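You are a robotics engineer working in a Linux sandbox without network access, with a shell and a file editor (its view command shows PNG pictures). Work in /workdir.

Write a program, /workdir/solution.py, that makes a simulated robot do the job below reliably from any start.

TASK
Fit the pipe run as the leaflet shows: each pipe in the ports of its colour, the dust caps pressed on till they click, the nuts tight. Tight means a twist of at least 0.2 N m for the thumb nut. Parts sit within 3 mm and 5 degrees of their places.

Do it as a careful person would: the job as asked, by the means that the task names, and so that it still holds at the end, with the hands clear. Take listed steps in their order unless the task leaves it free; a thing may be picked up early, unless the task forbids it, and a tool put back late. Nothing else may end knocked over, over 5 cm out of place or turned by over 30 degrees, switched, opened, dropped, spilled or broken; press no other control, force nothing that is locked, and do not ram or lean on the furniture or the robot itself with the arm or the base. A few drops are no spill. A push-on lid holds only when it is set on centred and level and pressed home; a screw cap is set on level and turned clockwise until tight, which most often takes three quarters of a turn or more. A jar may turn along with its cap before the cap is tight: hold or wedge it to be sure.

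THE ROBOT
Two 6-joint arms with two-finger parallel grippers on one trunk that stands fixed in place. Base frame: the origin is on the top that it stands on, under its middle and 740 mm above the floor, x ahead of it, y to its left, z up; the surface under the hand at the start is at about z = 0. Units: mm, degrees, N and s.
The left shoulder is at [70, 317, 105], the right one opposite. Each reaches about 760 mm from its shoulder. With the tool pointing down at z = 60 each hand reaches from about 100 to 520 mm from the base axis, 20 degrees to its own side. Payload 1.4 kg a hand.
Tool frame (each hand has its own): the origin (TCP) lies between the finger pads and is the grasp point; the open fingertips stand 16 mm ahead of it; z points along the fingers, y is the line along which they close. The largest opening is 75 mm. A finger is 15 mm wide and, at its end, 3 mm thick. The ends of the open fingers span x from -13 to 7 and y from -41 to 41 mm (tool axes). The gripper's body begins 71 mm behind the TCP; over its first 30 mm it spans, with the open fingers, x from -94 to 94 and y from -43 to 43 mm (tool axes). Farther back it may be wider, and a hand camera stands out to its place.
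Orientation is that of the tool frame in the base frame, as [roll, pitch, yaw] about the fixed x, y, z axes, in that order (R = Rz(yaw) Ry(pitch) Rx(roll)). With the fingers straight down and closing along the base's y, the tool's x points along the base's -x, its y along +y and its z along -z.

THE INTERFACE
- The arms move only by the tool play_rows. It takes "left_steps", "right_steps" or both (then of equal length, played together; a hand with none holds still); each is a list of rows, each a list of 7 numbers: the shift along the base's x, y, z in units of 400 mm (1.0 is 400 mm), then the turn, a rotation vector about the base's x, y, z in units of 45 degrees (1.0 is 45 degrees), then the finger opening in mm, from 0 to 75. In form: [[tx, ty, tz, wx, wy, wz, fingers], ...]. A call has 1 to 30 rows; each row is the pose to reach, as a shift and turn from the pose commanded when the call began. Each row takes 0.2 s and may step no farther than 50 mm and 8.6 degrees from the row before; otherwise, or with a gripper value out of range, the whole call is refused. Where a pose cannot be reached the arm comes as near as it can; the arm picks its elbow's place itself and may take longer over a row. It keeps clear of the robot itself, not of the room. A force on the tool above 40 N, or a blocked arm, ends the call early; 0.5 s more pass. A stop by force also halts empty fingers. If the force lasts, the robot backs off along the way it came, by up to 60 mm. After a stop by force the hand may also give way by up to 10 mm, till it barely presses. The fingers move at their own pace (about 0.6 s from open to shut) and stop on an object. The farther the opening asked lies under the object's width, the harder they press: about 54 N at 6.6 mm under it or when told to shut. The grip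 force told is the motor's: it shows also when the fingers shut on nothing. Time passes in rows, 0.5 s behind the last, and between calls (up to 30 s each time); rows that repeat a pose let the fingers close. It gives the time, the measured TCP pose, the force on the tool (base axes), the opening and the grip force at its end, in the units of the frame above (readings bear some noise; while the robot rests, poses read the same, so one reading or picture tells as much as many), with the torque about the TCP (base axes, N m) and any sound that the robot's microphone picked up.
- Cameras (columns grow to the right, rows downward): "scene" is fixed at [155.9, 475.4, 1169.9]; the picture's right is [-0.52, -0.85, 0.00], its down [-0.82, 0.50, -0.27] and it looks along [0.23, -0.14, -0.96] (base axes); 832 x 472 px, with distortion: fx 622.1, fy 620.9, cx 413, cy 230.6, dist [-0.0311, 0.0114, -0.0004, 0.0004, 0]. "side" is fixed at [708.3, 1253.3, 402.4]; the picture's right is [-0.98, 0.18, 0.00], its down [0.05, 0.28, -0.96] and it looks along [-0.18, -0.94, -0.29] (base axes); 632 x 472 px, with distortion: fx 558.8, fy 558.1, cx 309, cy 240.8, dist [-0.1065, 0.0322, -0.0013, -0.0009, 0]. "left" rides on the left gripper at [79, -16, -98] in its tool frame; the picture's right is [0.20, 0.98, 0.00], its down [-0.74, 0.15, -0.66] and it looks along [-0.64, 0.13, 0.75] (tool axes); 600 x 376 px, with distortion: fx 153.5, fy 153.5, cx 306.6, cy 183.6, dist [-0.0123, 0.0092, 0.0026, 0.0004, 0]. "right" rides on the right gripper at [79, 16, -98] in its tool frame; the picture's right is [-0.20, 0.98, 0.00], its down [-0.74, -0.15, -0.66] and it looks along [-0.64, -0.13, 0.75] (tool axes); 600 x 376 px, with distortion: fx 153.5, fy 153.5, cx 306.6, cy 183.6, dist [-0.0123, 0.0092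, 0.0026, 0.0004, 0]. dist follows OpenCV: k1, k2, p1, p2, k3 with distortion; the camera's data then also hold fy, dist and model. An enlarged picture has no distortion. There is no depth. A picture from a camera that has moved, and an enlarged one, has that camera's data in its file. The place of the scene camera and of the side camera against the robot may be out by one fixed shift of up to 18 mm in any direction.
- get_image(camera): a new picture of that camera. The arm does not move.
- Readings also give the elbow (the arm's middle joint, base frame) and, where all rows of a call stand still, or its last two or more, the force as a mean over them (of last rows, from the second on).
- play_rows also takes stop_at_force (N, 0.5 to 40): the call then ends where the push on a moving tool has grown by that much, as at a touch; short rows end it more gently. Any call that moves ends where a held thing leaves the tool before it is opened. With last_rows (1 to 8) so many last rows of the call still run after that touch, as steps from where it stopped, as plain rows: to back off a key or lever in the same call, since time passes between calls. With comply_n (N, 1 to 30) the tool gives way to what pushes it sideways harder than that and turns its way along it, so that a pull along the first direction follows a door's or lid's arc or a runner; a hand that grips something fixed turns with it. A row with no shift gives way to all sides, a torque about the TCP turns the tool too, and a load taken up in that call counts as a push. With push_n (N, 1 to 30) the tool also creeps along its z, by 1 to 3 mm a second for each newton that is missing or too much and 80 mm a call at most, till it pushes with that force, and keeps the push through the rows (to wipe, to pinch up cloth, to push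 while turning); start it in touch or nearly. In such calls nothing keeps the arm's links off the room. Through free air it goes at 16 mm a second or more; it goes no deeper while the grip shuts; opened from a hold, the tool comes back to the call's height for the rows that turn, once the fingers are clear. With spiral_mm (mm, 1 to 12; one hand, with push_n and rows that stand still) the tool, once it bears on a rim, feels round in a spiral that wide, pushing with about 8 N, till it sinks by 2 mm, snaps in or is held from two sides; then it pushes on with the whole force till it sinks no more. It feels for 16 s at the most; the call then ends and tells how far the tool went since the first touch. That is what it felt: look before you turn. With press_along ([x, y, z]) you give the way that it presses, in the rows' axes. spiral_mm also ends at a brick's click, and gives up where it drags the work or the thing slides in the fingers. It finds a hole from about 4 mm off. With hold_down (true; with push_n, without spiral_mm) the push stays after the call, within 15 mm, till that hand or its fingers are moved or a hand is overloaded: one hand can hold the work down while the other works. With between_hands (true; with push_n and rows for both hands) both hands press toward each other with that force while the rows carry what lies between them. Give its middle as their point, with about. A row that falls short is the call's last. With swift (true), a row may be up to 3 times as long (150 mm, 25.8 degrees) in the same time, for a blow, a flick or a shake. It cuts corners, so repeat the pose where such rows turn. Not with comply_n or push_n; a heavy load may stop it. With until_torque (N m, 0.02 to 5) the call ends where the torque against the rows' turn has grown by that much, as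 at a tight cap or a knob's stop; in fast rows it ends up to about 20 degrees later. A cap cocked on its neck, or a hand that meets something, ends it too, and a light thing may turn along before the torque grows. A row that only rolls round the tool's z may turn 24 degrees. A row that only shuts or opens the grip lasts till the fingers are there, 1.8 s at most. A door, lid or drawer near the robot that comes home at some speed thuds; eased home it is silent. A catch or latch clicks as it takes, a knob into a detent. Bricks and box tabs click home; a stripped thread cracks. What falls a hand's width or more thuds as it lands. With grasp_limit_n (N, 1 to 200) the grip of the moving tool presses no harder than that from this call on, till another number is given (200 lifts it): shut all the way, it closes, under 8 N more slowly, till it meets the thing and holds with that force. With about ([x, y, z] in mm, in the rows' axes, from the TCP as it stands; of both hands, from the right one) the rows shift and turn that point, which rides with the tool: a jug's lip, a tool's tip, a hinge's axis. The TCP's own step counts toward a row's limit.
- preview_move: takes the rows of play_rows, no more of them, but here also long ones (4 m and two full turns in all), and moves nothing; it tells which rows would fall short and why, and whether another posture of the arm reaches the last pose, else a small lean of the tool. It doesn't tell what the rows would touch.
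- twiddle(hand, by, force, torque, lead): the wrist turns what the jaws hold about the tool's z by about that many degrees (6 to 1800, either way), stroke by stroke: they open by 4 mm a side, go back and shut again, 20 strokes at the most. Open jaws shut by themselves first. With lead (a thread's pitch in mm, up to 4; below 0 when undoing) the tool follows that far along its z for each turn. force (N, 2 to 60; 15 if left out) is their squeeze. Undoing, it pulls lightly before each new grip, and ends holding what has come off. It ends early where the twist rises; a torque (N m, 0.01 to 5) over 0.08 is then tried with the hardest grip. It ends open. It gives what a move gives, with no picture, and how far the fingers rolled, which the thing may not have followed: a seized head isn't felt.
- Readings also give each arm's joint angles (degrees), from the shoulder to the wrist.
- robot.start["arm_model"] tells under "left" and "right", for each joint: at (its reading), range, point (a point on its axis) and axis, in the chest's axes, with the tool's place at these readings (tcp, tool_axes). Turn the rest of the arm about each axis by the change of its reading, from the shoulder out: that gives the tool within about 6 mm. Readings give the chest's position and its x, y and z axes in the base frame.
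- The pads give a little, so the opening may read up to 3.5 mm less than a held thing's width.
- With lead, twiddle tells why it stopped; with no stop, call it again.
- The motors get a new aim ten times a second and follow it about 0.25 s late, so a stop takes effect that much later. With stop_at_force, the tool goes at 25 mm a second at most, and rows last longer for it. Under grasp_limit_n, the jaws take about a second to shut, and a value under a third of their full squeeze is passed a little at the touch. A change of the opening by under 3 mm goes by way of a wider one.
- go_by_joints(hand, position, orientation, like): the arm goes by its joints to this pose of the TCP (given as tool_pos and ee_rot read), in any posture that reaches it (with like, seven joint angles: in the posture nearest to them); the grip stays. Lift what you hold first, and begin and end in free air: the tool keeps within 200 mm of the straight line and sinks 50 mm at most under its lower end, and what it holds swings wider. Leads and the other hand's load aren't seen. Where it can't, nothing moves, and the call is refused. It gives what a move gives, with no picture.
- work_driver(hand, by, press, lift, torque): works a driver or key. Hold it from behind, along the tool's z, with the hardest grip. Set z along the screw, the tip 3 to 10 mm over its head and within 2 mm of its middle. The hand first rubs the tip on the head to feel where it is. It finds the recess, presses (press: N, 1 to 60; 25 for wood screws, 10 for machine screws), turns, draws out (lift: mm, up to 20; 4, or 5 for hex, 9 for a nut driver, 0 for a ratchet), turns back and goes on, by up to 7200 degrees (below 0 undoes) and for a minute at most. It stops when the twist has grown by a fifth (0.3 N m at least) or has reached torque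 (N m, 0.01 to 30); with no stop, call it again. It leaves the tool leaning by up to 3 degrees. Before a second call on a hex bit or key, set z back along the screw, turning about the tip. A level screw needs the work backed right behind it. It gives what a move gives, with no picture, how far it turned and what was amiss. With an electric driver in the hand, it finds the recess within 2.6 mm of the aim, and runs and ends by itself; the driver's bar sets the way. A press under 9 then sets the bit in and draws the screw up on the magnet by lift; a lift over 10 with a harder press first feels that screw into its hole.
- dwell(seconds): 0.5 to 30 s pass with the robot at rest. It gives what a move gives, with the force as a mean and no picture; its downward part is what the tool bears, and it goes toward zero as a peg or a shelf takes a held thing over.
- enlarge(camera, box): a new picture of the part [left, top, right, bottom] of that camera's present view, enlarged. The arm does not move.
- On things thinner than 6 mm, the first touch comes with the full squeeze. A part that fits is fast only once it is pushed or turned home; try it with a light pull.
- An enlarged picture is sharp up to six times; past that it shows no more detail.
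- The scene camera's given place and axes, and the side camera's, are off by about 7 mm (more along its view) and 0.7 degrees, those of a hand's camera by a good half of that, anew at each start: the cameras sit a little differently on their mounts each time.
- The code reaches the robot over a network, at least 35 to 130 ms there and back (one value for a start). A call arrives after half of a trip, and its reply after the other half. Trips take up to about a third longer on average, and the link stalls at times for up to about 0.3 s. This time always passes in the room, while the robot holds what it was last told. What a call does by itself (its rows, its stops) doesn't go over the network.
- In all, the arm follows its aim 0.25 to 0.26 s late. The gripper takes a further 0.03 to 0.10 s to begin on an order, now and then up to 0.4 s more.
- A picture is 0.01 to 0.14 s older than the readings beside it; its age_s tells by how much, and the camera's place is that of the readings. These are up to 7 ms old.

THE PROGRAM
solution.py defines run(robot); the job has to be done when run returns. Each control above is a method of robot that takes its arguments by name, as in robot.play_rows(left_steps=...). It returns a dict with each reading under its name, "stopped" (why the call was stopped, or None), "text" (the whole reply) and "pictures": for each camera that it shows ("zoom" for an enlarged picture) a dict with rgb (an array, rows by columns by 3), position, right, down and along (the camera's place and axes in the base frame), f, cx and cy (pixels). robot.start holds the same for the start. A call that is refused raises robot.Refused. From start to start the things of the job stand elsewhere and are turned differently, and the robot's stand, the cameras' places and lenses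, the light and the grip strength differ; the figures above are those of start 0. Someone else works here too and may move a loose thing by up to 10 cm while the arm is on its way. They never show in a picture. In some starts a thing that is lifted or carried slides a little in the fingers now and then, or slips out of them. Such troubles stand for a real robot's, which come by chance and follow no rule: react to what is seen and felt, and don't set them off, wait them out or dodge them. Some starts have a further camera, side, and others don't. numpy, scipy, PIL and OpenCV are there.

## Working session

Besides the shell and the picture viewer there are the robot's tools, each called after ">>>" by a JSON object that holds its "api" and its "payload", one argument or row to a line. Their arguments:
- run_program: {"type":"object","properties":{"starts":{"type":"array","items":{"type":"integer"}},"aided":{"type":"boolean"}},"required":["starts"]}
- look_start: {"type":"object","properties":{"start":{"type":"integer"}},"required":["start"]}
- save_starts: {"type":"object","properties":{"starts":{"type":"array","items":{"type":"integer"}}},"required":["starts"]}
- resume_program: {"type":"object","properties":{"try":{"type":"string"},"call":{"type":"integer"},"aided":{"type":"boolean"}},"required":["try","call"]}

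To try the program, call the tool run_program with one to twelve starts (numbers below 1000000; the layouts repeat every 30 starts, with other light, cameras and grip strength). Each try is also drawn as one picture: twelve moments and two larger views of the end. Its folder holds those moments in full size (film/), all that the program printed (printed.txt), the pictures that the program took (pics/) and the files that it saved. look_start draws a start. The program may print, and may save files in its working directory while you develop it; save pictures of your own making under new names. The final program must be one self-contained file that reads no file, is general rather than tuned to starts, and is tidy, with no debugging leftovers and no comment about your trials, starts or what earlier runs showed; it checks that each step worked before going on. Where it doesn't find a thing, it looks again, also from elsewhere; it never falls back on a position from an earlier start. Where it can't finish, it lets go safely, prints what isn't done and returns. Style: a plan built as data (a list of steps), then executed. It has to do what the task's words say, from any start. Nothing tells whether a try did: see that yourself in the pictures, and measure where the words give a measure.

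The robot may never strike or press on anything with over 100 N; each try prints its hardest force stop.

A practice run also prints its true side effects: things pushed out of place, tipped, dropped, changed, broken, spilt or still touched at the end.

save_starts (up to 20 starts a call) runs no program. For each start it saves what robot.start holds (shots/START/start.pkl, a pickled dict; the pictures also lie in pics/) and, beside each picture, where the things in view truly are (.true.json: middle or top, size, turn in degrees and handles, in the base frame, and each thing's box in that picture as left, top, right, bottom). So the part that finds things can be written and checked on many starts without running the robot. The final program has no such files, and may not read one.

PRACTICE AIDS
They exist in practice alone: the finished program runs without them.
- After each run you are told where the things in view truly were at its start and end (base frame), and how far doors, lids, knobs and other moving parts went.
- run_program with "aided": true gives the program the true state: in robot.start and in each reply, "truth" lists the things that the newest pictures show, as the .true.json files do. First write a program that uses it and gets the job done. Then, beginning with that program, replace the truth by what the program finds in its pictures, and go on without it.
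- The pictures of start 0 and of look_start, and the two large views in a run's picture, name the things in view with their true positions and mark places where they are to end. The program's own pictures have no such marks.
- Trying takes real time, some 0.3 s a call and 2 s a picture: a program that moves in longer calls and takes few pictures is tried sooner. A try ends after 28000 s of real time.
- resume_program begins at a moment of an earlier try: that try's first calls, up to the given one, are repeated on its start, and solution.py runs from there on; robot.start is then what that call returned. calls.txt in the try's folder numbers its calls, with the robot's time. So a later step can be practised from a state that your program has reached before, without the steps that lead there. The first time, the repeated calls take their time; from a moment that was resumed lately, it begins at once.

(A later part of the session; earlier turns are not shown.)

```bash
cd /workdir && cat src/e_space.py src/f_arm.py
```

```text
# ---------------------------------------------------------------- keeping clear

POLE = [post(-8, 0, 0, 75, 56), Rod((-8, 0, 0), (-110, 0, 800), 34)]
ARM_FOOT = [box((-33, 43), (-105, 105), (0, 63)), post(0, 0, 0, 145, 53)]
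FOOT_BERTHS = (11.0, 5.0, -1.0, -8.0)


class Obstacles:
    """Boxes and cylinders, from a list of (solids, pose, the berth that they are to be given)."""

    def __init__(self, scene):
        parts = [(T, berth, *solid.bounds()) for solids, T, berth in scene for solid in solids]
        parts = [(T @ inner, half, is_round, berth) for T, berth, inner, half, is_round in parts if half.min() > 0.6]
        self.frames, self.half, self.round, self.berth = (np.array(column) for column in zip(*parts))

    def distances(self, points, rows=slice(None)):
        """From each obstacle to each point."""
        frames, half = self.frames[rows], self.half[rows, None, :]
        local = np.abs((points - frames[:, None, :3, 3]) @ frames[:, :3, :3])
        is_round = self.round[rows]
        local[is_round, :, 0] = np.hypot(local[is_round, :, 0], local[is_round, :, 1])
        local -= half
        local[is_round, :, 1] = -99
        return np.sqrt((np.maximum(local, 0) ** 2).sum(-1)) + np.minimum(local.max(-1), 0) - self.berth[rows, None]

    def gap(self, balls, enough=25.0):
        """The least gap to any of the balls, if under enough."""
        middle = balls[:, :3].mean(0)
        reach = (np.linalg.norm(balls[:, :3] - middle, axis=1) + balls[:, 3]).max()
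        near = np.nonzero(self.distances(middle[None])[:, 0] < reach + enough)[0]
        return min(enough, (self.distances(balls[:, :3], near) - balls[:, 3]).min()) if len(near) else enough


def place_balls(T, balls):
    return np.c_[place(T, balls[:, :3]), balls[:, 3]]


def berth_of(scene, thing):
    """A loose thing is less well known than a fitted one, and a pipe that stands outside the tray topples at a touch."""
    if thing.parent is not None or thing.kind is FIXTURE:
        return 4.0 * (thing.kind is LEAFLET)
    T, trays = thing.where(), [t.where() for t in scene.things if t.kind is TRAY]
    stowed = any((np.abs(place(inv(tray) @ T, thing.kind.tips)[:, :2]) < TRAY.high[:2]).all() for tray in trays)
    return 9.0 if thing.kind.stand and tilt_of(T) < 30 and not stowed else 2.0


class Space:
    """The room that one arm has while the other rests, with its fingers at some opening and perhaps a load between them."""

    def __init__(self, scene, arm, opening, ignore=(), load=None, foot_berth=FOOT_BERTHS[0]):
        self.arm = arm
        around = [(t.kind.solids, t.where(), berth_of(scene, t)) for t in scene.things if t not in ignore and t.parent is not arm]
        around += [(POLE, np.eye(4), 6.0)]
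        for each in scene.arms:
            around.append((ARM_FOOT, arm_ends(each.hand, each.terms)[0] @ pose(arm_foot(each.hand)), foot_berth))
            if each is not arm:
                tool = each.where(each.rest)
                balls = np.vstack([each.link_balls(each.rest), place_balls(tool, gripper_balls(each.hand, 0)[-6:])])
                around += [([post(x, y, z - r, z + r, r) for x, y, z, r in balls], np.eye(4), 20.0),
                           ([box((-94, 12), (-50, 50), (-90, 16))], tool, 20.0)]
        self.obstacles = Obstacles(around)
        balls = gripper_balls(arm.hand, opening)
        self.corners = balls[(balls[:, 2] > 15) | (balls[:, 2] < -55)]
        self.groups = [balls[balls[:, 2] > -20], balls[balls[:, 2] <= -20]] + ([] if load is None else [load])

    def gaps(self, q):
        """The room around the fingers, that around the rest of the arm with its load, and the height over the bench."""
        T, links = self.arm.where(q), self.arm.link_balls(q)
        fingers, *rest = [place_balls(T, balls) for balls in self.groups]
        hand = np.vstack([fingers] + rest)
        own = np.linalg.norm(hand[::3, None, :3] - links[None, :4, :3], axis=-1) - hand[::3, None, 3] - links[:4, 3]
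        bulk = min([own.min()] + [self.obstacles.gap(balls) for balls in rest + [links[2:]]])
        return np.array([self.obstacles.gap(fingers), bulk, (hand[:, 2] - hand[:, 3]).min()])

    def gap(self, q):
        """The room for travel, for which a third of the height over the bench counts."""
        return (self.gaps(q) * (1, 1, 1 / 3)).min() if joint_room(q) > -1 else -99.0

    def open_between(self, a, b, margin):
        steps = self.arm.rows_between(a, b, 22.0, 6.0)[:-1]
        return all(self.gap(q) >= margin for q in steps[len(steps) // 2::-1] + steps[len(steps) // 2 + 1:]) if steps else True

    def gate(self, q):
        """Readings a little above or behind q at which the arm has room all round, or as much as can be had."""
        T, first = self.arm.where(q), self.gap(q)
        best, most = q, first
        for by in (12, 25, 45, 70):
            for other in self.arm.joints(np.array([raised(T, by), backed(T, by)])):
                if most < 16 and self.gap(other) > most + 2 and self.open_between(q, other, first - 1):
                    best, most = other, self.gap(other)
        return best

    def route(self, start, goal):
        """Joint readings to pass on a short way from start to goal that keeps clear of everything."""
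        margin = min(14.0, max(2.0, min(self.gap(start), self.gap(goal)) - 1.5))
        if self.open_between(start, goal, margin):
            return [goal]
        for scatter in (0, 25, 80):
            nodes = [start, goal] + [q for q in self.stopovers(start, goal, scatter) if self.gap(q) >= margin + 4]
            nodes = np.array(nodes)
            lengths = np.linalg.norm((nodes[:, None] - nodes) * (1, 1.3, 1, 0.6, 0.6, 0.3), axis=-1) + 4
            checked = {(0, 1)}
            lengths[0, 1] = lengths[1, 0] = np.inf
            for _ in range(60):
                before = dijkstra(lengths, indices=0, return_predecessors=True)[1]
                if before[1] < 0:
                    break
                way = [1]
                while way[0] != 0:
                    way.insert(0, before[way[0]])
                for i, j in zip(way, way[1:]):
                    if (i, j) not in checked and not self.open_between(nodes[i], nodes[j], margin):
                        lengths[i, j] = lengths[j, i] = np.inf
                        break
                    checked.add((i, j))
                else:
                    return list(nodes[way[1:]])
        raise Trouble(f"no free way for the {self.arm.hand} arm")

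    def stopovers(self, start, goal, scatter):
        """Postures raised above the straight way and drawn in toward the arm's foot, and some at random."""
        hand, found = self.arm.hand, []
        for share in (0.0, 0.5, 1.0):
            q = start + share * (goal - start)
            T, inward = forward(hand, q), -turn((0, 0, q[0]))[:, 0]
            found += [inverse(hand, shifted(T, up * UP + back * inward)) for up in (25, 55, 95, 150) for back in (0, 70, 160)]
            found.append(np.r_[q[0], HOME[1:5], q[5]])
        found = [np.clip(q, JOINT_LOW + 3, JOINT_HIGH - 3) for q in found if np.isfinite(q).all()]
        chance = np.random.default_rng(scatter)
        return found + [found[chance.integers(len(found))] + chance.normal(0, (20, 12, 12, 12, 20, 45)) for _ in range(scatter)]


# ---------------------------------------------------------------- driving an arm

IDLE_LAG, LAG_PER_LOAD = np.array([0.47, 0.42, 0.5, 0.68, 0.58, 0.62]), np.array([0, 0.08, 0.085, 0.15, 0.9, 0])
LAG_BIAS = np.array([0, -0.13, -0.13, 0, 0, 0])
GEAR_PLAY = np.array([0.18, 0.05, 0.02, 0.05, 0.08, 0.05])
JOINT_SPRING = np.radians([80.0, 80.0, 80.0, 25.0, 10.0, 10.0])
HOME = np.array([0.0, -35.0, 110.0, 80.0, 0.0, 0.0])
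REST_POSTURES = [np.array([-8.0, 105.0, 80.0, 0.0, 0.0]), HOME[1:]]
OPEN = 75.0
FAST, SLOW, CREEP = 36.0, 14.0, 6.0


class Trouble(Exception):
    """A step did not go as planned."""


class Slipped(Trouble):
    """A move ended because the held thing did not follow the fingers."""


def friction_lag(q, way):
    """How far each joint trails its aim while it turns this way (from -1 to 1)."""
    return LAG_BIAS + way * (IDLE_LAG + LAG_PER_LOAD * np.abs(weight_torques(q)))


class Arm:
    """Moves one arm along paths of joint readings, with commands that lead each joint by its friction's lag."""

    def __init__(self, robot, hand):
        self.robot, self.hand = robot, hand
        self.terms, self.parent, self.gain = ARM_TERMS.copy(), None, np.ones(3)
        self.lens = Picture(robot.start["pictures"][hand])
        self.q = self.aim = self.rest = joints_of(hand, robot.start[hand + "_joint angles"])
        self.grip, self.sounds, self.bad_postures = OPEN, [], []
        self.read(robot.start)
        self.last_look = self.where()

    def where(self, q=None):
        """The true pose of the tool, as far as it is known."""
        q = self.q if q is None else q
        before, behind = arm_ends(self.hand, self.terms)
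        return before @ forward(self.hand, q + joint_errors(q, self.terms)) @ behind

    def camera(self, q=None):
        mount = self.terms[MOUNT]
        return self.where(q) @ shifted(camera_mount(self.hand), mount[:3]) @ pose(R=turn(mount[3:]))

    def joints(self, T):
        """The readings at which the tool truly has this pose, or each of a stack of poses."""
        before, behind = arm_ends(self.hand, self.terms)
        q = inverse(self.hand, inv(before) @ T @ inv(behind))
        return q - joint_errors(q - joint_errors(q, self.terms), self.terms)

    def nearest(self, T, q):
        """Readings near q and within the joints' range that bring the tool to this place, turned as nearly right as may be."""
        exact = self.joints(T)
        if (exact > JOINT_LOW).all() and (exact < JOINT_HIGH).all():
            return exact
        best = least_squares(lambda q: nudge_of(inv(T) @ self.where(q)) * (1, 1, 1, 0.2, 0.2, 0.2),
                             np.clip(q, JOINT_LOW + 1, JOINT_HIGH - 1), bounds=(JOINT_LOW + 0.5, JOINT_HIGH - 0.5), max_nfev=20)
        if np.linalg.norm(best.fun) > 2.5:
            raise Trouble(f"the {self.hand} arm cannot go straight on")
        return best.x

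    def link_balls(self, q):
        """Balls along the upper arm (the first four), the forearm and the wrist with its motor."""
        _, places, axes = chain(self.hand, q)
        places[5] += MOTOR_OUT * axes[4]
        _, shoulder, elbow, knuckle, wrist, motor = place(arm_ends(self.hand, self.terms)[0], places)
        balls = [(*(shoulder + share * (elbow - shoulder)), 42) for share in (0.2, 0.4, 0.6, 0.8)]
        balls += [(*(elbow + share * (knuckle - elbow)), 52 if share in (0, 1) else 42) for share in (0, 0.25, 0.5, 0.75, 1)]
        return np.array(balls + [(*wrist, 42), (*motor, 48)])

    def solids(self, q=None):
        """The arm as a list of (solids, pose), for what it hides."""
        q = self.q if q is None else q
        _, (foot, shoulder, elbow, knuckle, wrist, _), axes = chain(self.hand, q)
        links = [Rod(shoulder, elbow, 40), Rod(elbow, knuckle, 40), Rod(knuckle, wrist, 36), Rod(wrist, wrist + 1.6 * MOTOR_OUT * axes[4], 36)]
        x, y, _ = foot
        stand = [box((x - 38, x + 38), (y - 102, y + 102), (0, 4)), post(x, y, 0, 65, 40), post(x, y, 65, 150, 56)]
        return [(links + stand, arm_ends(self.hand, self.terms)[0]), (gripper_solids(self.width), self.where(q))]

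    def read(self, reply):
        name = self.hand + "_"
        turned = Rotation.from_euler("xyz", reply[name + "ee_rot"], degrees=True).as_matrix()
        motors = joints_of(self.hand, reply[name + "joint angles"])
        again = inverse(self.hand, pose(reply[name + "tool_pos"], turned))
        if np.abs(again - motors).max() < 0.4:
            motors = (motors + again) / 2
        self.q = np.clip(self.q, motors - GEAR_PLAY, motors + GEAR_PLAY)
        self.width, self.squeeze = max(0.0, reply[name + "grip_width"]), reply[name + "grasp_force"]
        self.force = np.array(reply[name + "force"])
        self.sounds += [line for line in reply.get("text", "").splitlines() if line.startswith("heard")]

    def anchor(self):
        """Makes the commanded pose known, by commanding the present one outright."""
        aim = np.clip(self.q, JOINT_LOW + 1, JOINT_HIGH - 1)
        T = forward(self.hand, aim)
        angles = Rotation.from_matrix(T[:3, :3]).as_euler("xyz", degrees=True)
        self.aim = aim
        try:
            self.read(self.robot.go_by_joints(hand=self.hand, position=list(T[:3, 3]), orientation=list(angles)))
        except self.robot.Refused:
            dbg("ANCHOR REFUSED")  #dbg
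            self.play([aim])

    def play(self, aims):
        aims = [np.clip(aim, JOINT_LOW, JOINT_HIGH) for aim in aims]
        aims = [q for a, b in zip([self.aim] + aims, aims) for q in self.rows_between(a, b, 46.0, 8.3)]
        for first in range(0, len(aims), 30):
            origin, rows = forward(self.hand, self.aim), []
            for aim in aims[first:first + 30]:
                T = forward(self.hand, aim)
                rows.append([*(T[:3, 3] - origin[:3, 3]) / 400, *turn_of(T[:3, :3] @ origin[:3, :3].T) / 45, self.grip])
            try:
                reply = self.robot.play_rows(**{self.hand + "_steps": rows})
            except self.robot.Refused as refusal:
                raise Trouble(f"a move of the {self.hand} arm was refused: {refusal}") from None
            self.aim = aim
            self.read(reply)
            dbg_play(self, reply)  #dbg
            if reply["stopped"] or "out of reach" in reply["text"]:
                dbg("STOPPED", reply["stopped"], self.force, self.width, [l[-110:] for l in reply["text"].splitlines() if "out of reach" in l])  #dbg
                self.anchor()
                why = reply["stopped"] or "would meet" in reply["text"] and "it came too near the robot itself"
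                if why:
                    raise (Slipped if "left the tool" in why else Trouble)(f"the {self.hand} arm was stopped: {why}")

    def rows_between(self, a, b, stride, swing):
        """Even steps from a to b, none of which shifts the tool by more than stride or turns it by more than swing."""
        rates = np.array([jacobian(self.hand, q) @ (b - a) for q in (a, (a + b) / 2, b)])
        shift, turned = (np.linalg.norm(part, axis=1).max() for part in (rates[:, :3], rates[:, 3:]))
        count = int(max(1, np.ceil(max(shift / stride, turned / swing, np.abs(b - a).max() / swing))))
        return [a + (b - a) * (k + 1) / count for k in range(count)]

    def follow(self, path, stride=FAST, swing=None):
        """Goes through the joint readings of path, by at most stride mm and swing degrees a row."""
        aims, last, lead = [], self.q, self.eased(0.9)
        for point in path:
            moving = np.abs(point - last) > 0.12
            lead = np.where(moving, friction_lag(point, np.sign(point - last)), lead)
            point = np.where(moving, point, last)
            aims += [q + lead for q in self.rows_between(last, point, stride, swing or min(7.0, stride / 3))]
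            aims += aims[-1:] * (stride > 20)
            self.q, last = np.where(np.abs(point - last) > 1, point - lead, self.q), point
        self.play(aims + aims[-1:])
        if stride > 20 and np.abs(self.q - last).max() > 4:
            self.anchor()
            raise Trouble(f"the {self.hand} arm fell short")

    def eased(self, share):
        """The joints' present lag, cut down to this share of what friction can hold."""
        return np.clip(self.aim - self.q, friction_lag(self.q, -share), friction_lag(self.q, share))

    def glide(self, *poses, stride=SLOW):
        """Takes the tool along straight lines through these poses."""
        path = [self.q]
        for start, end in zip((self.where(),) + poses, poses):
            way = nudge_of(inv(start) @ end)
            count = int(np.linalg.norm(way[:3]) / 18) + 1
            for k in range(count):
                path.append(self.nearest(start @ nudge(way * (k + 1) / count), path[-1]))
        self.follow(path[1:], stride)

    def draw_back(self, by):
        """Takes the tool back along its fingers, or else upward."""
        try:
            self.glide(backed(self.where(), by))
        except Trouble:
            self.glide(raised(self.where(), by))

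    def trim(self, change):
        """Turns the joints by these small angles, and eases the pull on those that are to stay."""
        lag, way = self.aim - self.q, np.sign(change)
        lead = np.where(way * lag > way * friction_lag(self.q, 0.6 * way), lag, friction_lag(self.q, 0.75 * way))
        aim = self.q + np.where(np.abs(change) > 0.04, change + lead, self.eased(0.6))
        self.play([(self.aim + 2 * aim) / 3, aim, aim])

    def lead_for(self, push=0.0, twist=0.0):
        """How far each joint's aim must lead for the tool to push down (N) and to twist clockwise (N m) that hard."""
        rates = jacobian(self.hand, self.q)
        return -(np.degrees(rates[2]) / 1000 * push + rates[5] * twist) / JOINT_SPRING

    def bear(self, push=0.0, twist=0.0):
        """Pushes and twists from where the tool is, on top of what the joints' friction takes."""
        lead = self.lead_for(push, twist)
        aim = self.q + lead + friction_lag(self.q, 0.8 * np.clip(lead / 0.4, -1, 1))
        self.play([(2 * self.aim + aim) / 3, (self.aim + 2 * aim) / 3, aim, aim])

    def push(self):
        """About how hard the tool pushes down, by how far the shoulder trails its aim."""
        return (self.aim - self.q - friction_lag(self.q, 1.0))[1] / self.lead_for(1.0)[1]

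    def twist(self):
        """About how hard the tool twists clockwise, by how far the last joint trails its aim."""
        return (self.aim - self.q - friction_lag(self.q, -1.0))[5] / self.lead_for(0.0, 1.0)[5]

        self.grip = float(np.clip(opening, 0, OPEN))
        self.play([self.aim] * 3)

    def picture(self, window=(0, 0, 600, 376)):
        picture = Picture(self.robot.enlarge(camera=self.hand, box=[int(v) for v in window])["pictures"]["zoom"])
        dbg_picture(picture)  #dbg
        return picture

    def window(self, points, margin=6.0):
        """The part of the camera's view that holds those of these points that it can see."""
        uv = self.lens.pixels(place(inv(self.camera()), points))
        uv = uv[self.lens.inside(uv, -10)]
        if not len(uv):
            raise Trouble(f"the {self.hand} camera cannot see the place")
        low, high, size = uv.min(0) - margin, uv.max(0) + margin, self.lens.size
        extent = size * np.clip(((high - low) / size).max(), 1 / 6, 1)
        corner = np.clip((low + high - extent) / 2, 0, size - extent)
        return np.r_[corner, corner + extent].round()
```

```bash
cd /workdir && cat src/g_see.py src/g_seek.py
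```

```text
# ---------------------------------------------------------------- looking

SCAN_POSTURES = np.array([(-25, 85, 85, 45, -100), (-25, 85, 85, -45, 100)], float)
QUARTERS = [(0, 0, 300, 188), (300, 0, 600, 188), (0, 188, 300, 376), (300, 188, 600, 376)]
FINGER_WINDOW = (210, 120, 410, 246)


def resting_spread(kind, T, shift, yaw, scale=1.0):
    """How a thing that rests at about this pose may lie, with its terms scaled. A pipe may stand in the tray or astride the plate."""
    standing = kind.stand and tilt_of(T) < 30
    return kind.lying(T, spread_of(shift, shift, *((8, 2.5, 4) if standing else (0.3, 0.1, 0.1)), yaw) * scale)


class Lookout:
    """Moves the arms about and looks at things with the hand cameras."""

    def __init__(self, robot, kinds):
        self.arms = [Arm(robot, hand) for hand in SIDE]
        self.scene = Scene(self.arms)
        self.fixture, self.tray, self.leaflet = (Thing(kind, np.eye(4)) for kind in (FIXTURE, TRAY, LEAFLET))
        self.parts = [Thing(kind, np.eye(4)) for kind in kinds]
        self.chance = np.random.default_rng(0)

    def held_by(self, arm):
        return next((thing for thing in self.scene.things if thing.parent is arm), None)

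    def travel(self, arm, q):
        """Takes the arm to these readings by a free way, once the other arm is at rest."""
        for other in self.arms:
            if other is not arm and np.abs(other.q - other.rest).max() > 3:
                self.travel(other, other.rest)
        held = self.held_by(arm)
        load = None if held is None else place_balls(held.pose, held.kind.balls)
        space = Space(self.scene, arm, arm.width, load=load)
        out, into = space.gate(arm.q), space.gate(q)
        way = space.route(out, into)
        if out is not arm.q:
            arm.follow([out], SLOW)
        arm.follow(way)
        if into is not q:
            arm.follow([q], SLOW)

    def share_of(self, arm, picture, points, colour, but=None):
        """How far the picture shows this colour at those of the points that nothing hides, and how many of them these are."""
        camera = arm.camera()
        uv, rays = picture.pixels(place(inv(camera), points)), points - camera[:3, 3]
        depth = cast(self.scene.in_view(arm, but), camera[:3, 3], unit(rays))[0]
        seen = picture.inside(uv) & (depth > np.linalg.norm(rays, axis=1) - 3)
        like = likeness(sample(picture.rgb, uv[None])[0] * arm.gain, colour)
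        return (like * seen).sum() / max(1, seen.sum()), seen.mean()

    def shows(self, arm, picture, thing, T):
        """Whether the thing's colour fills its outline at this pose, and ends there."""
        kind = thing.kind
        if kind.colour is None:
            return True
        for colour in np.outer(kind.shades, kind.colour):
            within, around = (self.share_of(arm, picture, kind.lifted(T, p), colour, thing) for p in (kind.inner, kind.outer))
            dbg("shows", kind.name, within, around)  #dbg
            if within[1] > 0.3 and within[0] - around[0] > 0.3:
                return True
        return False

    def snap(self, arm, thing, points=None):
        """A close picture of the thing, or of these points, wide enough for what is uncertain."""
        self.scene.drift(arm)
        H = self.scene.sensitivity(arm, thing)
        slack = 2 + 2 * np.sqrt(np.trace((H @ self.scene.cover @ H.T)[:3, :3]) / 3)
        return arm.picture(arm.window(thing.kind.around(thing.where(), slack) if points is None else points))

    def correct(self, arm, thing, picture, least=0.4, sure=0.0):
        """Corrects what is known by how the picture shows the thing, and tells whether it does.

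        The edges' support must reach least. Where it is less than sure, the colour must be right too."""
        fit = self.scene.measure(arm, thing, picture)
        seen = fit.support >= least and fit.count >= 8 and (fit.support >= sure or self.shows(arm, picture, thing, fit.pose))
        dbg_fit("correct", self, arm, thing, [picture], fit, seen)  #dbg
        if seen:
            self.scene.accept(arm, thing, fit)
        return seen

    def check_camera(self, arm):
        """Finds how the camera sits on its mount, from the fingers' outline."""
        for opening in (OPEN, 20.0):
            arm.set_grip(opening)
            fingers = Thing(Kind("fingers", gripper_solids(arm.width)), np.eye(4), arm)
            if not self.correct(arm, fingers, arm.picture(FINGER_WINDOW), 0.3):
                raise Trouble(f"the {arm.hand} camera does not show the fingers")

    def wide_view(self, arm, windows):
        self.scene.drift(arm)
        pictures = [arm.picture(window) for window in windows]
        gains = [gain for gain in (picture.white_gain() for picture in pictures) if gain is not None]
        if gains:
            arm.gain = np.median(gains, 0)
        return pictures

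    def sightings(self, arm, pictures, kind, count):
        """Poses at which a thing of this kind seems to stand, leaving out what is known to be something else."""
        beneath = (FIXTURE, TRAY, ROOM) if kind.stand else (ROOM,)
        known = [(t.kind.solids, t.where()) for t in self.scene.things if t.kind not in beneath and (t.kind is not kind or t.parent)]
        masks = [p.uncovered(arm.camera(), known + self.scene.robot_solids(arm)) for p in pictures]
        return match_pattern(pictures, masks, arm.camera(), arm.gain, kind, count)

    def identify(self, arm, thing, T):
        """Looks closely at a pose where the thing seems to stand, and notes it there if it does."""
        kind = thing.kind
        picture = arm.picture(arm.window(kind.around(T, 14)))
        views = [self.scene.view(arm, picture)]
        spread = resting_spread(kind, T, 4, 2.5) + spread_of(0, 0, 1, 0.3, 0.3, 0) * (60 if kind is FIXTURE else 6)
        if kind is FIXTURE:
            fits = [fit_body(views, kind.solids, T @ half, spread) for half in kind.turns]
            colours = [self.port_colours(arm, picture, fit.pose) for fit in fits]
            fit, seen = fits[np.argmax(colours)], max(colours) > 0.1 + 2 * min(colours)
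        else:
            fit = fit_body(views, kind.solids, T, spread)
            seen = self.shows(arm, picture, thing, fit.pose)
            if seen and kind.stand:
                legs = fit_details(views, kind.marks, kind.solids, fit.pose)
                dbg("legs", legs.support, legs.count)  #dbg
                seen = legs.support > 0.3 and place(fit.pose, kind.tips)[:, 2].min() > -12
        seen = seen and fit.support > 0.4 and fit.count > 10
        dbg_fit("identify", self, arm, thing, [picture], fit, seen, T)  #dbg
        if seen:
            upright = flat_pose(*fit.pose[:2, 3], kind.stand, yaw_of(fit.pose))
            self.scene.put(thing, upright, None, resting_spread(kind, upright, 40, 10))
            self.scene.accept(arm, thing, self.scene.measure(arm, thing, picture, start=fit.pose))
        return seen

    def port_colours(self, arm, picture, T):
        """How well the rings around the ports have their colours with the plate at this pose."""
        shares = []
        for colour, (x, y) in PORTS.items():
            points = np.vstack([np.c_[ring(9.4) + (end * x, y), np.full(12, PORT_TOP + 0.3)] for end in (-1, 1)])
            shares.append(self.share_of(arm, picture, place(T, points), RGB[colour])[0])
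        dbg("ports", np.array(shares))  #dbg
        return np.mean(shares)

    def find_fixture(self):
        """Looks all round with the arms drawn in, since the walls are not known until the base plate is."""
        starts = [arm.q[0] for arm in self.arms]
        for swing in (0, -45, 45, -90, 90):
            for arm, start in zip(self.arms, starts):
                for posture in SCAN_POSTURES:
                    arm.follow([np.r_[np.clip(start + swing * SIDE[arm.hand], -120, 120), posture]])
                    arm.rest = arm.q
                    pictures = self.wide_view(arm, [(0, 0, 600, 376)])
                    if any(self.identify(arm, self.fixture, T) for T in self.sightings(arm, pictures, FIXTURE, 2)):
                        return
        raise Trouble("the base plate was not found")

    def get_bearings(self):
        for arm in self.arms:
            arm.anchor()
            arm.follow([np.r_[arm.q[0], HOME[1:]]])
            arm.rest = arm.q
            self.check_camera(arm)
        self.find_fixture()
        leaning = carry_over(inv(pose(R=LEAFLET_PLACE[:3, :3])))
        self.scene.put(Thing(ROOM, np.eye(4)), np.eye(4), self.fixture, np.zeros((6, 6)))
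        self.scene.put(self.tray, TRAY_PLACE, self.fixture, spread_of(5, 5, 0.3, 0.1, 0.1, 1))
        self.scene.put(self.leaflet, LEAFLET_PLACE, self.fixture, leaning @ spread_of(28, 16, 1, 0.7, 0.1, 4) @ leaning.T)
        for arm in self.arms:
            space = Space(self.scene, arm, OPEN)
            rest = max((np.r_[outward * SIDE[arm.hand], posture] for posture in REST_POSTURES for outward in (90, 60, 120)), key=space.gap)
            arm.follow(space.route(arm.q, rest))
            arm.rest = rest

    def viewpoints(self, points):
        """Free scanning postures of both arms, each with how well it shows each of the points and in which quarter."""
        tall = [(t.kind.solids, t.where()) for t in (self.leaflet,)]
        found = []
        for arm in self.arms:
            space = Space(self.scene, arm, arm.width)
            for q in (np.r_[base, posture] for base in range(-100, 101, 25) for posture in SCAN_POSTURES):
                if space.gap(q) > 20:
                    camera = arm.camera(q)
                    uv, rays = arm.lens.pixels(place(inv(camera), points)), points - camera[:3, 3]
                    free = arm.lens.uncovered(camera, tall + self.scene.robot_solids(arm, q))
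                    free = sample(cv2.erode(free, np.ones((13, 13)), borderValue=0), uv[None])[0]
                    quality = free * np.clip((-unit(rays)[:, 2] - 0.55) / 0.3, 0, 1)
                    found.append((arm, q, quality, (uv[:, 0] > 300) + 2 * (uv[:, 1] > 188)))
        return found

    def on_bench(self, point):
        x, y, _ = place(inv(self.fixture.where()), point)
        return np.abs(BENCH_AREA - (x, y)).sum(1).min() < 30

    def spot(self, arm, pictures):
        """Finds those of the missing parts that these pictures show."""
        for kind in dict.fromkeys(part.kind for part in sorted(self.missing(), key=lambda part: -part.kind.high[0])):
            alike = [part for part in self.parts if part.kind is kind]
            poses = [T for T in self.sightings(arm, pictures, kind, len(alike) + 2) if self.on_bench(T[:3, 3])]
            known = [part.where()[:2, 3] for part in alike if part in self.scene.things]
            pairs = sorted((np.linalg.norm(T[:2, 3] - at), i, j) for i, T in enumerate(poses) for j, at in enumerate(known))
            matched = {}
            for distance, i, j in pairs:
                if distance < 40 and i not in matched and j not in matched.values():
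                    matched[i] = j
            for i, T in enumerate(poses):
                wanted = [part for part in alike if part not in self.scene.things]
                if wanted and i not in matched:
                    self.identify(arm, wanted[0], T)

    def missing(self):
        return [part for part in self.parts if part not in self.scene.things]

    def forget(self, part):
        part.pose, part.parent = part.where(), None
        if part in self.scene.things:
            self.scene.drop(part)

    def scan(self, centre, reach):
        """Looks over the bench from one viewpoint after another, first within reach of centre. Gives the arm and its pictures."""
        points = place(self.fixture.where(), np.c_[BENCH_AREA, np.full(len(BENCH_AREA), 10.0)])
        need = 0.01 + np.exp(-0.5 * (np.linalg.norm(points[:, :2] - centre[:2], axis=1) / reach) ** 2)
        options = self.viewpoints(points)
        for _ in range(min(14, len(options))):
            gains = [need @ quality / (250 + np.abs(q - arm.q).max()) for arm, q, quality, _ in options]
            arm, q, quality, quarter = options.pop(int(np.argmax(gains)))
            self.travel(arm, q)
            self.check_furniture(arm)
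            worth = np.bincount(quarter, need * quality, 4)
            yield arm, self.wide_view(arm, [window for window, w in zip(QUARTERS, worth) if w >= 0.06 * worth.max()])
            need *= 1 - 0.85 * quality

    def survey(self):
        """Finds the parts that stand upright. The others are thought to be at the base plate, for want of a better guess."""
        for arm, pictures in self.scan(self.fixture.where()[:3, 3], 500.0):
            self.spot(arm, pictures)
            if not self.missing():
                break
        for part in self.missing():
            part.pose = self.fixture.where()

    def check_furniture(self, arm):
        """Takes a bearing on the base plate, and on the tray and the leaflet the first time that they show well."""
        free = arm.lens.uncovered(arm.camera(), self.scene.robot_solids(arm))
        for thing in (self.fixture, self.tray, self.leaflet):
            uv = arm.lens.pixels(place(inv(arm.camera()), thing.kind.around(thing.where(), 0)))
            if not thing.fitted and sample(free, uv[None]).mean() > 0.6:
                thing.fitted = self.correct(arm, thing, self.snap(arm, thing)) and thing is not self.fixture


# ---------------------------------------------------------------- finding a part that may lie anywhere and any way up

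VOXEL = 4.0
ROUND_TURNS = [turn((0, 0, yaw)) @ turn((0, tilt, 0))
               for tilt, yaws in ((0, [0]), (45, range(0, 360, 60)), (90, range(0, 180, 30))) for yaw in yaws]


class Trace(View):
    """A view with, for every other pixel, how far it shows a kind's colour where nothing known accounts for that."""

    def __init__(self, picture, camera, others, screens, gain, kind):
        super().__init__(picture, camera, others)
        self.kind, self.eye, (columns, rows) = kind, camera[:3, 3], picture.size // 2
        rays = picture.rays(2.0 * np.stack(np.meshgrid(np.arange(columns), np.arange(rows)), -1) + 0.5)
        depth, expected = cast(others, self.eye, unit(rays) @ camera[:3, :3].T)
        depth, rgb = np.minimum(depth, 2000), cv2.resize(picture.rgb, (columns, rows), interpolation=cv2.INTER_AREA) * gain
        self.points = self.eye + (depth[:, None] - 12) * unit(rays) @ camera[:3, :3].T
        self.areas = (2 * depth / picture.focal[0]) ** 2 / np.linalg.norm(rays, axis=1) ** 3
        margin = np.ones((1 + 2 * int(np.ceil(2.0 / np.sqrt(np.median(self.areas)))),) * 2)
        free = cv2.resize(picture.uncovered(camera, screens), (columns, rows), interpolation=cv2.INTER_NEAREST)
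        shown, telling = 0.0, 0.0
        for colour in np.outer(kind.shades, kind.colour):
            usable = cv2.erode(free * (np.nan_to_num(likeness(expected, colour), nan=1.0) < 0.1).reshape(rows, columns), margin)
            shown, telling = np.maximum(shown, usable * likeness(rgb, colour)), np.maximum(telling, usable)
        self.layers = np.dstack([shown, telling, depth.reshape(rows, columns)]).astype(np.float32)

    def leads(self):
        """The middles of the patches of colour that are large enough."""
        index = np.nonzero(self.layers[..., 0].ravel() > 0.5)[0]
        stride = 1 + len(index) // 1200
        points, areas = self.points[index[::stride]], self.areas[index[::stride]] * stride
        apart = np.linalg.norm(points[:, None, :2] - points[:, :2], axis=-1)
        near, found = apart < self.kind.high[0] + 10, []
        while len(found) < 6 and (near @ areas).max(initial=0) > 0.15 * self.kind.area:
            patch = near[(near @ areas).argmax()] * areas
            found.append((patch @ points / patch.sum(), patch.sum() / self.kind.area))
            areas = areas * (patch == 0)
        return found

    def votes(self, points):
        """How far the colour shows at each of the points, and whether this view can tell."""
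        uv = (self.picture.pixels(place(inv(self.camera), points)) - 0.5) / 2
        shown, telling, depth = np.moveaxis(sample(self.layers, uv), -1, 0)
        telling = (telling > 0.9) & (depth > np.linalg.norm(points - self.eye, axis=-1))
        return shown * telling, telling


def rough_poses(traces, kind, at, radius):
    """Poses, turned every way that is still open, that put a part where the views agree on its colour."""
    ticks = np.arange(-radius, radius, VOXEL)
    grid = np.stack(np.meshgrid(at[0] + ticks, at[1] + ticks, np.arange(2.0, 135.0, VOXEL), indexing="ij"), -1)
    shown, telling = np.sum([trace.votes(grid.reshape(len(ticks), -1, 3)) for trace in traces], 0)
    evidence = ndimage.gaussian_filter(((shown / np.maximum(telling, 2)) ** 2).reshape(grid.shape[:3]), 1.3 if kind.round else 0.9)
    dbg("evidence", evidence.max())  #dbg
    if evidence.max() < 0.08:
        return []
    if kind.round:
        middle, turns = grid.reshape(-1, 3)[evidence.argmax()], ROUND_TURNS
    else:
        likely = grid[evidence > 0.4 * evidence.max()]
        first, second = likely[np.random.default_rng(0).integers(len(likely), size=(2, 500))]
        axes = unit(second - first + 1e-3)
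        middles = first[:, None] + axes[:, None] * np.arange(-kind.high[0], kind.high[0], 3.0)[:, None]

        def mean_at(places):
            points = middles[:, :, None] + axes[:, None, None] * np.unique(places)[:, None]
            return ndimage.map_coordinates(evidence, np.moveaxis(points - grid[0, 0, 0], -1, 0) / VOXEL, order=1).mean(-1)
        score = mean_at(kind.inner[:, 0]) - 0.8 * mean_at(kind.outer[np.abs(kind.outer[:, 1]) < 10, 0])
        line, step = np.unravel_index(score.argmax(), score.shape)
        middle, side = middles[line, step], unit(np.cross(UP, axes[line]) + 1e-6)
        turns = [np.c_[axes[line], side, np.cross(axes[line], side)] @ turn((roll, 0, 0))
                 for roll in range(0, 360 if kind.stand else 180, 30)]
    poses = [pose(middle - R @ kind.middle, R) for R in turns]
    return [T for T in poses if place(T, kind.rim)[:, 2].min() > -14]


def fit_anyhow(traces, kind, at, radius):
    """The pose that the views show best for a part that lies any way up near this point, or None."""
    def merit(fit):
        return fit.count * (fit.support - 0.35)
    about_middle = carry_over(pose(kind.middle))
    spread = about_middle @ (spread_of(3.5, 3.5, 3.5, 14, 14, 0.01) if kind.round else spread_of(6, 2.5, 2.5, 12, 2, 2)) @ about_middle.T
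    fits = [fit_body(traces, kind.solids, T, spread, tries=2) for T in rough_poses(traces, kind, at, radius)]
    over, whole = pose(kind.middle, turn((180, 0, 0))) @ pose(-kind.middle), list(dict.fromkeys(kind.solids + kind.marks))
    poses = [fit.pose @ flip for fit in sorted(fits, key=merit)[-3:] for flip in (np.eye(4), over)]
    fits = [fit_body(traces, whole, T, spread, start=T) for T in poses]
    dbg("anyhow", [(round(merit(f)), round(f.support, 2), round(tilt_of(f.pose))) for f in fits])  #dbg
    return max(fits, key=merit, default=None)


def settled(kind, T):
    """A part's pose as it rests, and whether that is flat on the bench. A round part's spin is dropped."""
    if kind.round:
        side = unit(np.cross(UP, T[:3, 2]) + (0.0, 1e-4, 0.0))
        T = pose(T[:3, 3], np.c_[np.cross(side, T[:3, 2]), side, T[:3, 2]])
    flat = kind.tipped(T)
    on_bench = np.linalg.norm(place(flat, kind.rim) - place(T, kind.rim), axis=1).max() < 4.5
    return (flat if on_bench else T), on_bench


class Seeker(Lookout):
    """Finds parts that have been dropped, knocked over or moved."""

    def trace(self, arm, picture, kind):
        screens = self.scene.robot_solids(arm) + [(LEAFLET.solids, self.leaflet.where())]
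        return dbg_trace(self, arm, Trace(picture, arm.camera(), self.scene.in_view(arm), screens, arm.gain, kind))  #dbg
        return Trace(picture, arm.camera(), self.scene.in_view(arm), screens, arm.gain, kind)

    def vantage_points(self, thing, at, radius):
        """An arm and four free postures in which its camera sees all within radius of a point, each from another side."""
        targets, best, most = at + np.c_[np.vstack([ring(3, 3), ring(0.5 * radius, 6)]), np.zeros(9)], (None, []), 0.0
        known = [(t.kind.solids, t.where()) for t in self.scene.things if t is not thing and t.kind is not ROOM]
        for arm in self.arms:
            space, to_tool, found = Space(self.scene, arm, arm.width), inv(arm.camera()) @ arm.where(), []
            for _ in range(900):
                R = turn(self.chance.uniform(0, 360) * UP) @ turn(self.chance.normal(0, (20, 20, 0))) @ TOOL_DOWN @ to_tool[:3, :3].T
                way = -R @ unit(arm.lens.rays(self.chance.uniform((130, 45), (470, 190)))[0])
                distance = self.chance.uniform(150, 280) + radius / 2
                tool = pose(at + distance * way, R) @ to_tool
                q = arm.joints(tool)
                if len(found) < 70 and way[2] > 0.5 and tool[2, 3] > at[2] + 75 and joint_room(q) > 5 and space.gap(q) > 18:
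                    rays = targets - at - distance * way
                    depth = cast(known + self.scene.robot_solids(arm, q), at + distance * way, unit(rays))[0]
                    seen = np.mean(depth > np.linalg.norm(rays, axis=1) - 12)
                    found.append((q, way, seen ** 2 * np.exp(-((way[2] - 0.8) / 0.3) ** 2) / distance))
            if len(found) > 3:
                postures, ways, worths = (np.array(column) for column in zip(*found))
                chosen, total = [], 0.0
                for _ in range(4):
                    chosen.append(worths.argmax())
                    total += worths.max() * (1.0 if np.abs(arm.q - arm.rest).max() > 3 else 0.75)
                    worths = worths * np.minimum(np.linalg.norm(ways - ways[chosen[-1]], axis=1), 1.0)
                if total > most:
                    best, most = (arm, sorted(postures[chosen], key=lambda q: q[5])), total
        return best

    def circle(self, thing, at, radius):
        """Goes round a point. Gives the arm and a picture of all within radius of it, from each side."""
        arm, postures = self.vantage_points(thing, at, radius)
        for q in postures:
            self.travel(arm, q)
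            self.forget(thing)
            self.check_furniture(arm)
            yield arm, self.wide_view(arm, [arm.window(at + radius * np.c_[ring(1.0), np.tile((-0.2, 0.3), 6)])])

    def examine(self, thing, at):
        """Looks at a place from all round, and notes how the thing lies if it is there."""
        kind, radius = thing.kind, 1.3 * thing.kind.high[0] + 28
        traces = [self.trace(arm, picture, kind) for arm, (picture,) in self.circle(thing, at, radius)]
        fit = fit_anyhow(traces, kind, at, radius) if traces else None
        dbg_examine(self, thing, traces, at, radius, fit)  #dbg
        if fit is None or fit.support < 0.42 or fit.count < 40:
            return False
        T, on_bench = settled(kind, fit.pose)
        self.scene.put(thing, T, None, kind.lying(T, spread_of(3, 3, 0.3, 0.3, 0.3, 3) if on_bench else spread_of(3, 3, 2, 2, 2, 3)))
        thing.examined = True
        return True

    def seek(self, thing):
        """Looks for a part around where it was last thought to be, and then all over the bench."""
        kind, tried = thing.kind, []
        last = np.r_[thing.where()[:2, 3], 15.0]
        for arm, pictures in itertools.chain(self.circle(thing, last, 170.0), self.scan(last, 250.0)):
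            self.forget(thing)
            leads = [lead for picture in pictures for lead in self.trace(arm, picture, kind).leads() if self.on_bench(lead[0])]
            dbg("leads", kind.name, [(at.round(), round(size, 2)) for at, size in leads])  #dbg
            for at, _ in sorted(leads, key=lambda lead: np.linalg.norm(lead[0] - last) / 150 + abs(np.log(lead[1])))[:2]:
                if len(tried) < 12 and all(np.linalg.norm(at - other) > 20 + kind.high[0] / 4 for other in tried):
                    tried.append(at)
                    if self.examine(thing, at):
                        return
        self.forget(thing)
```

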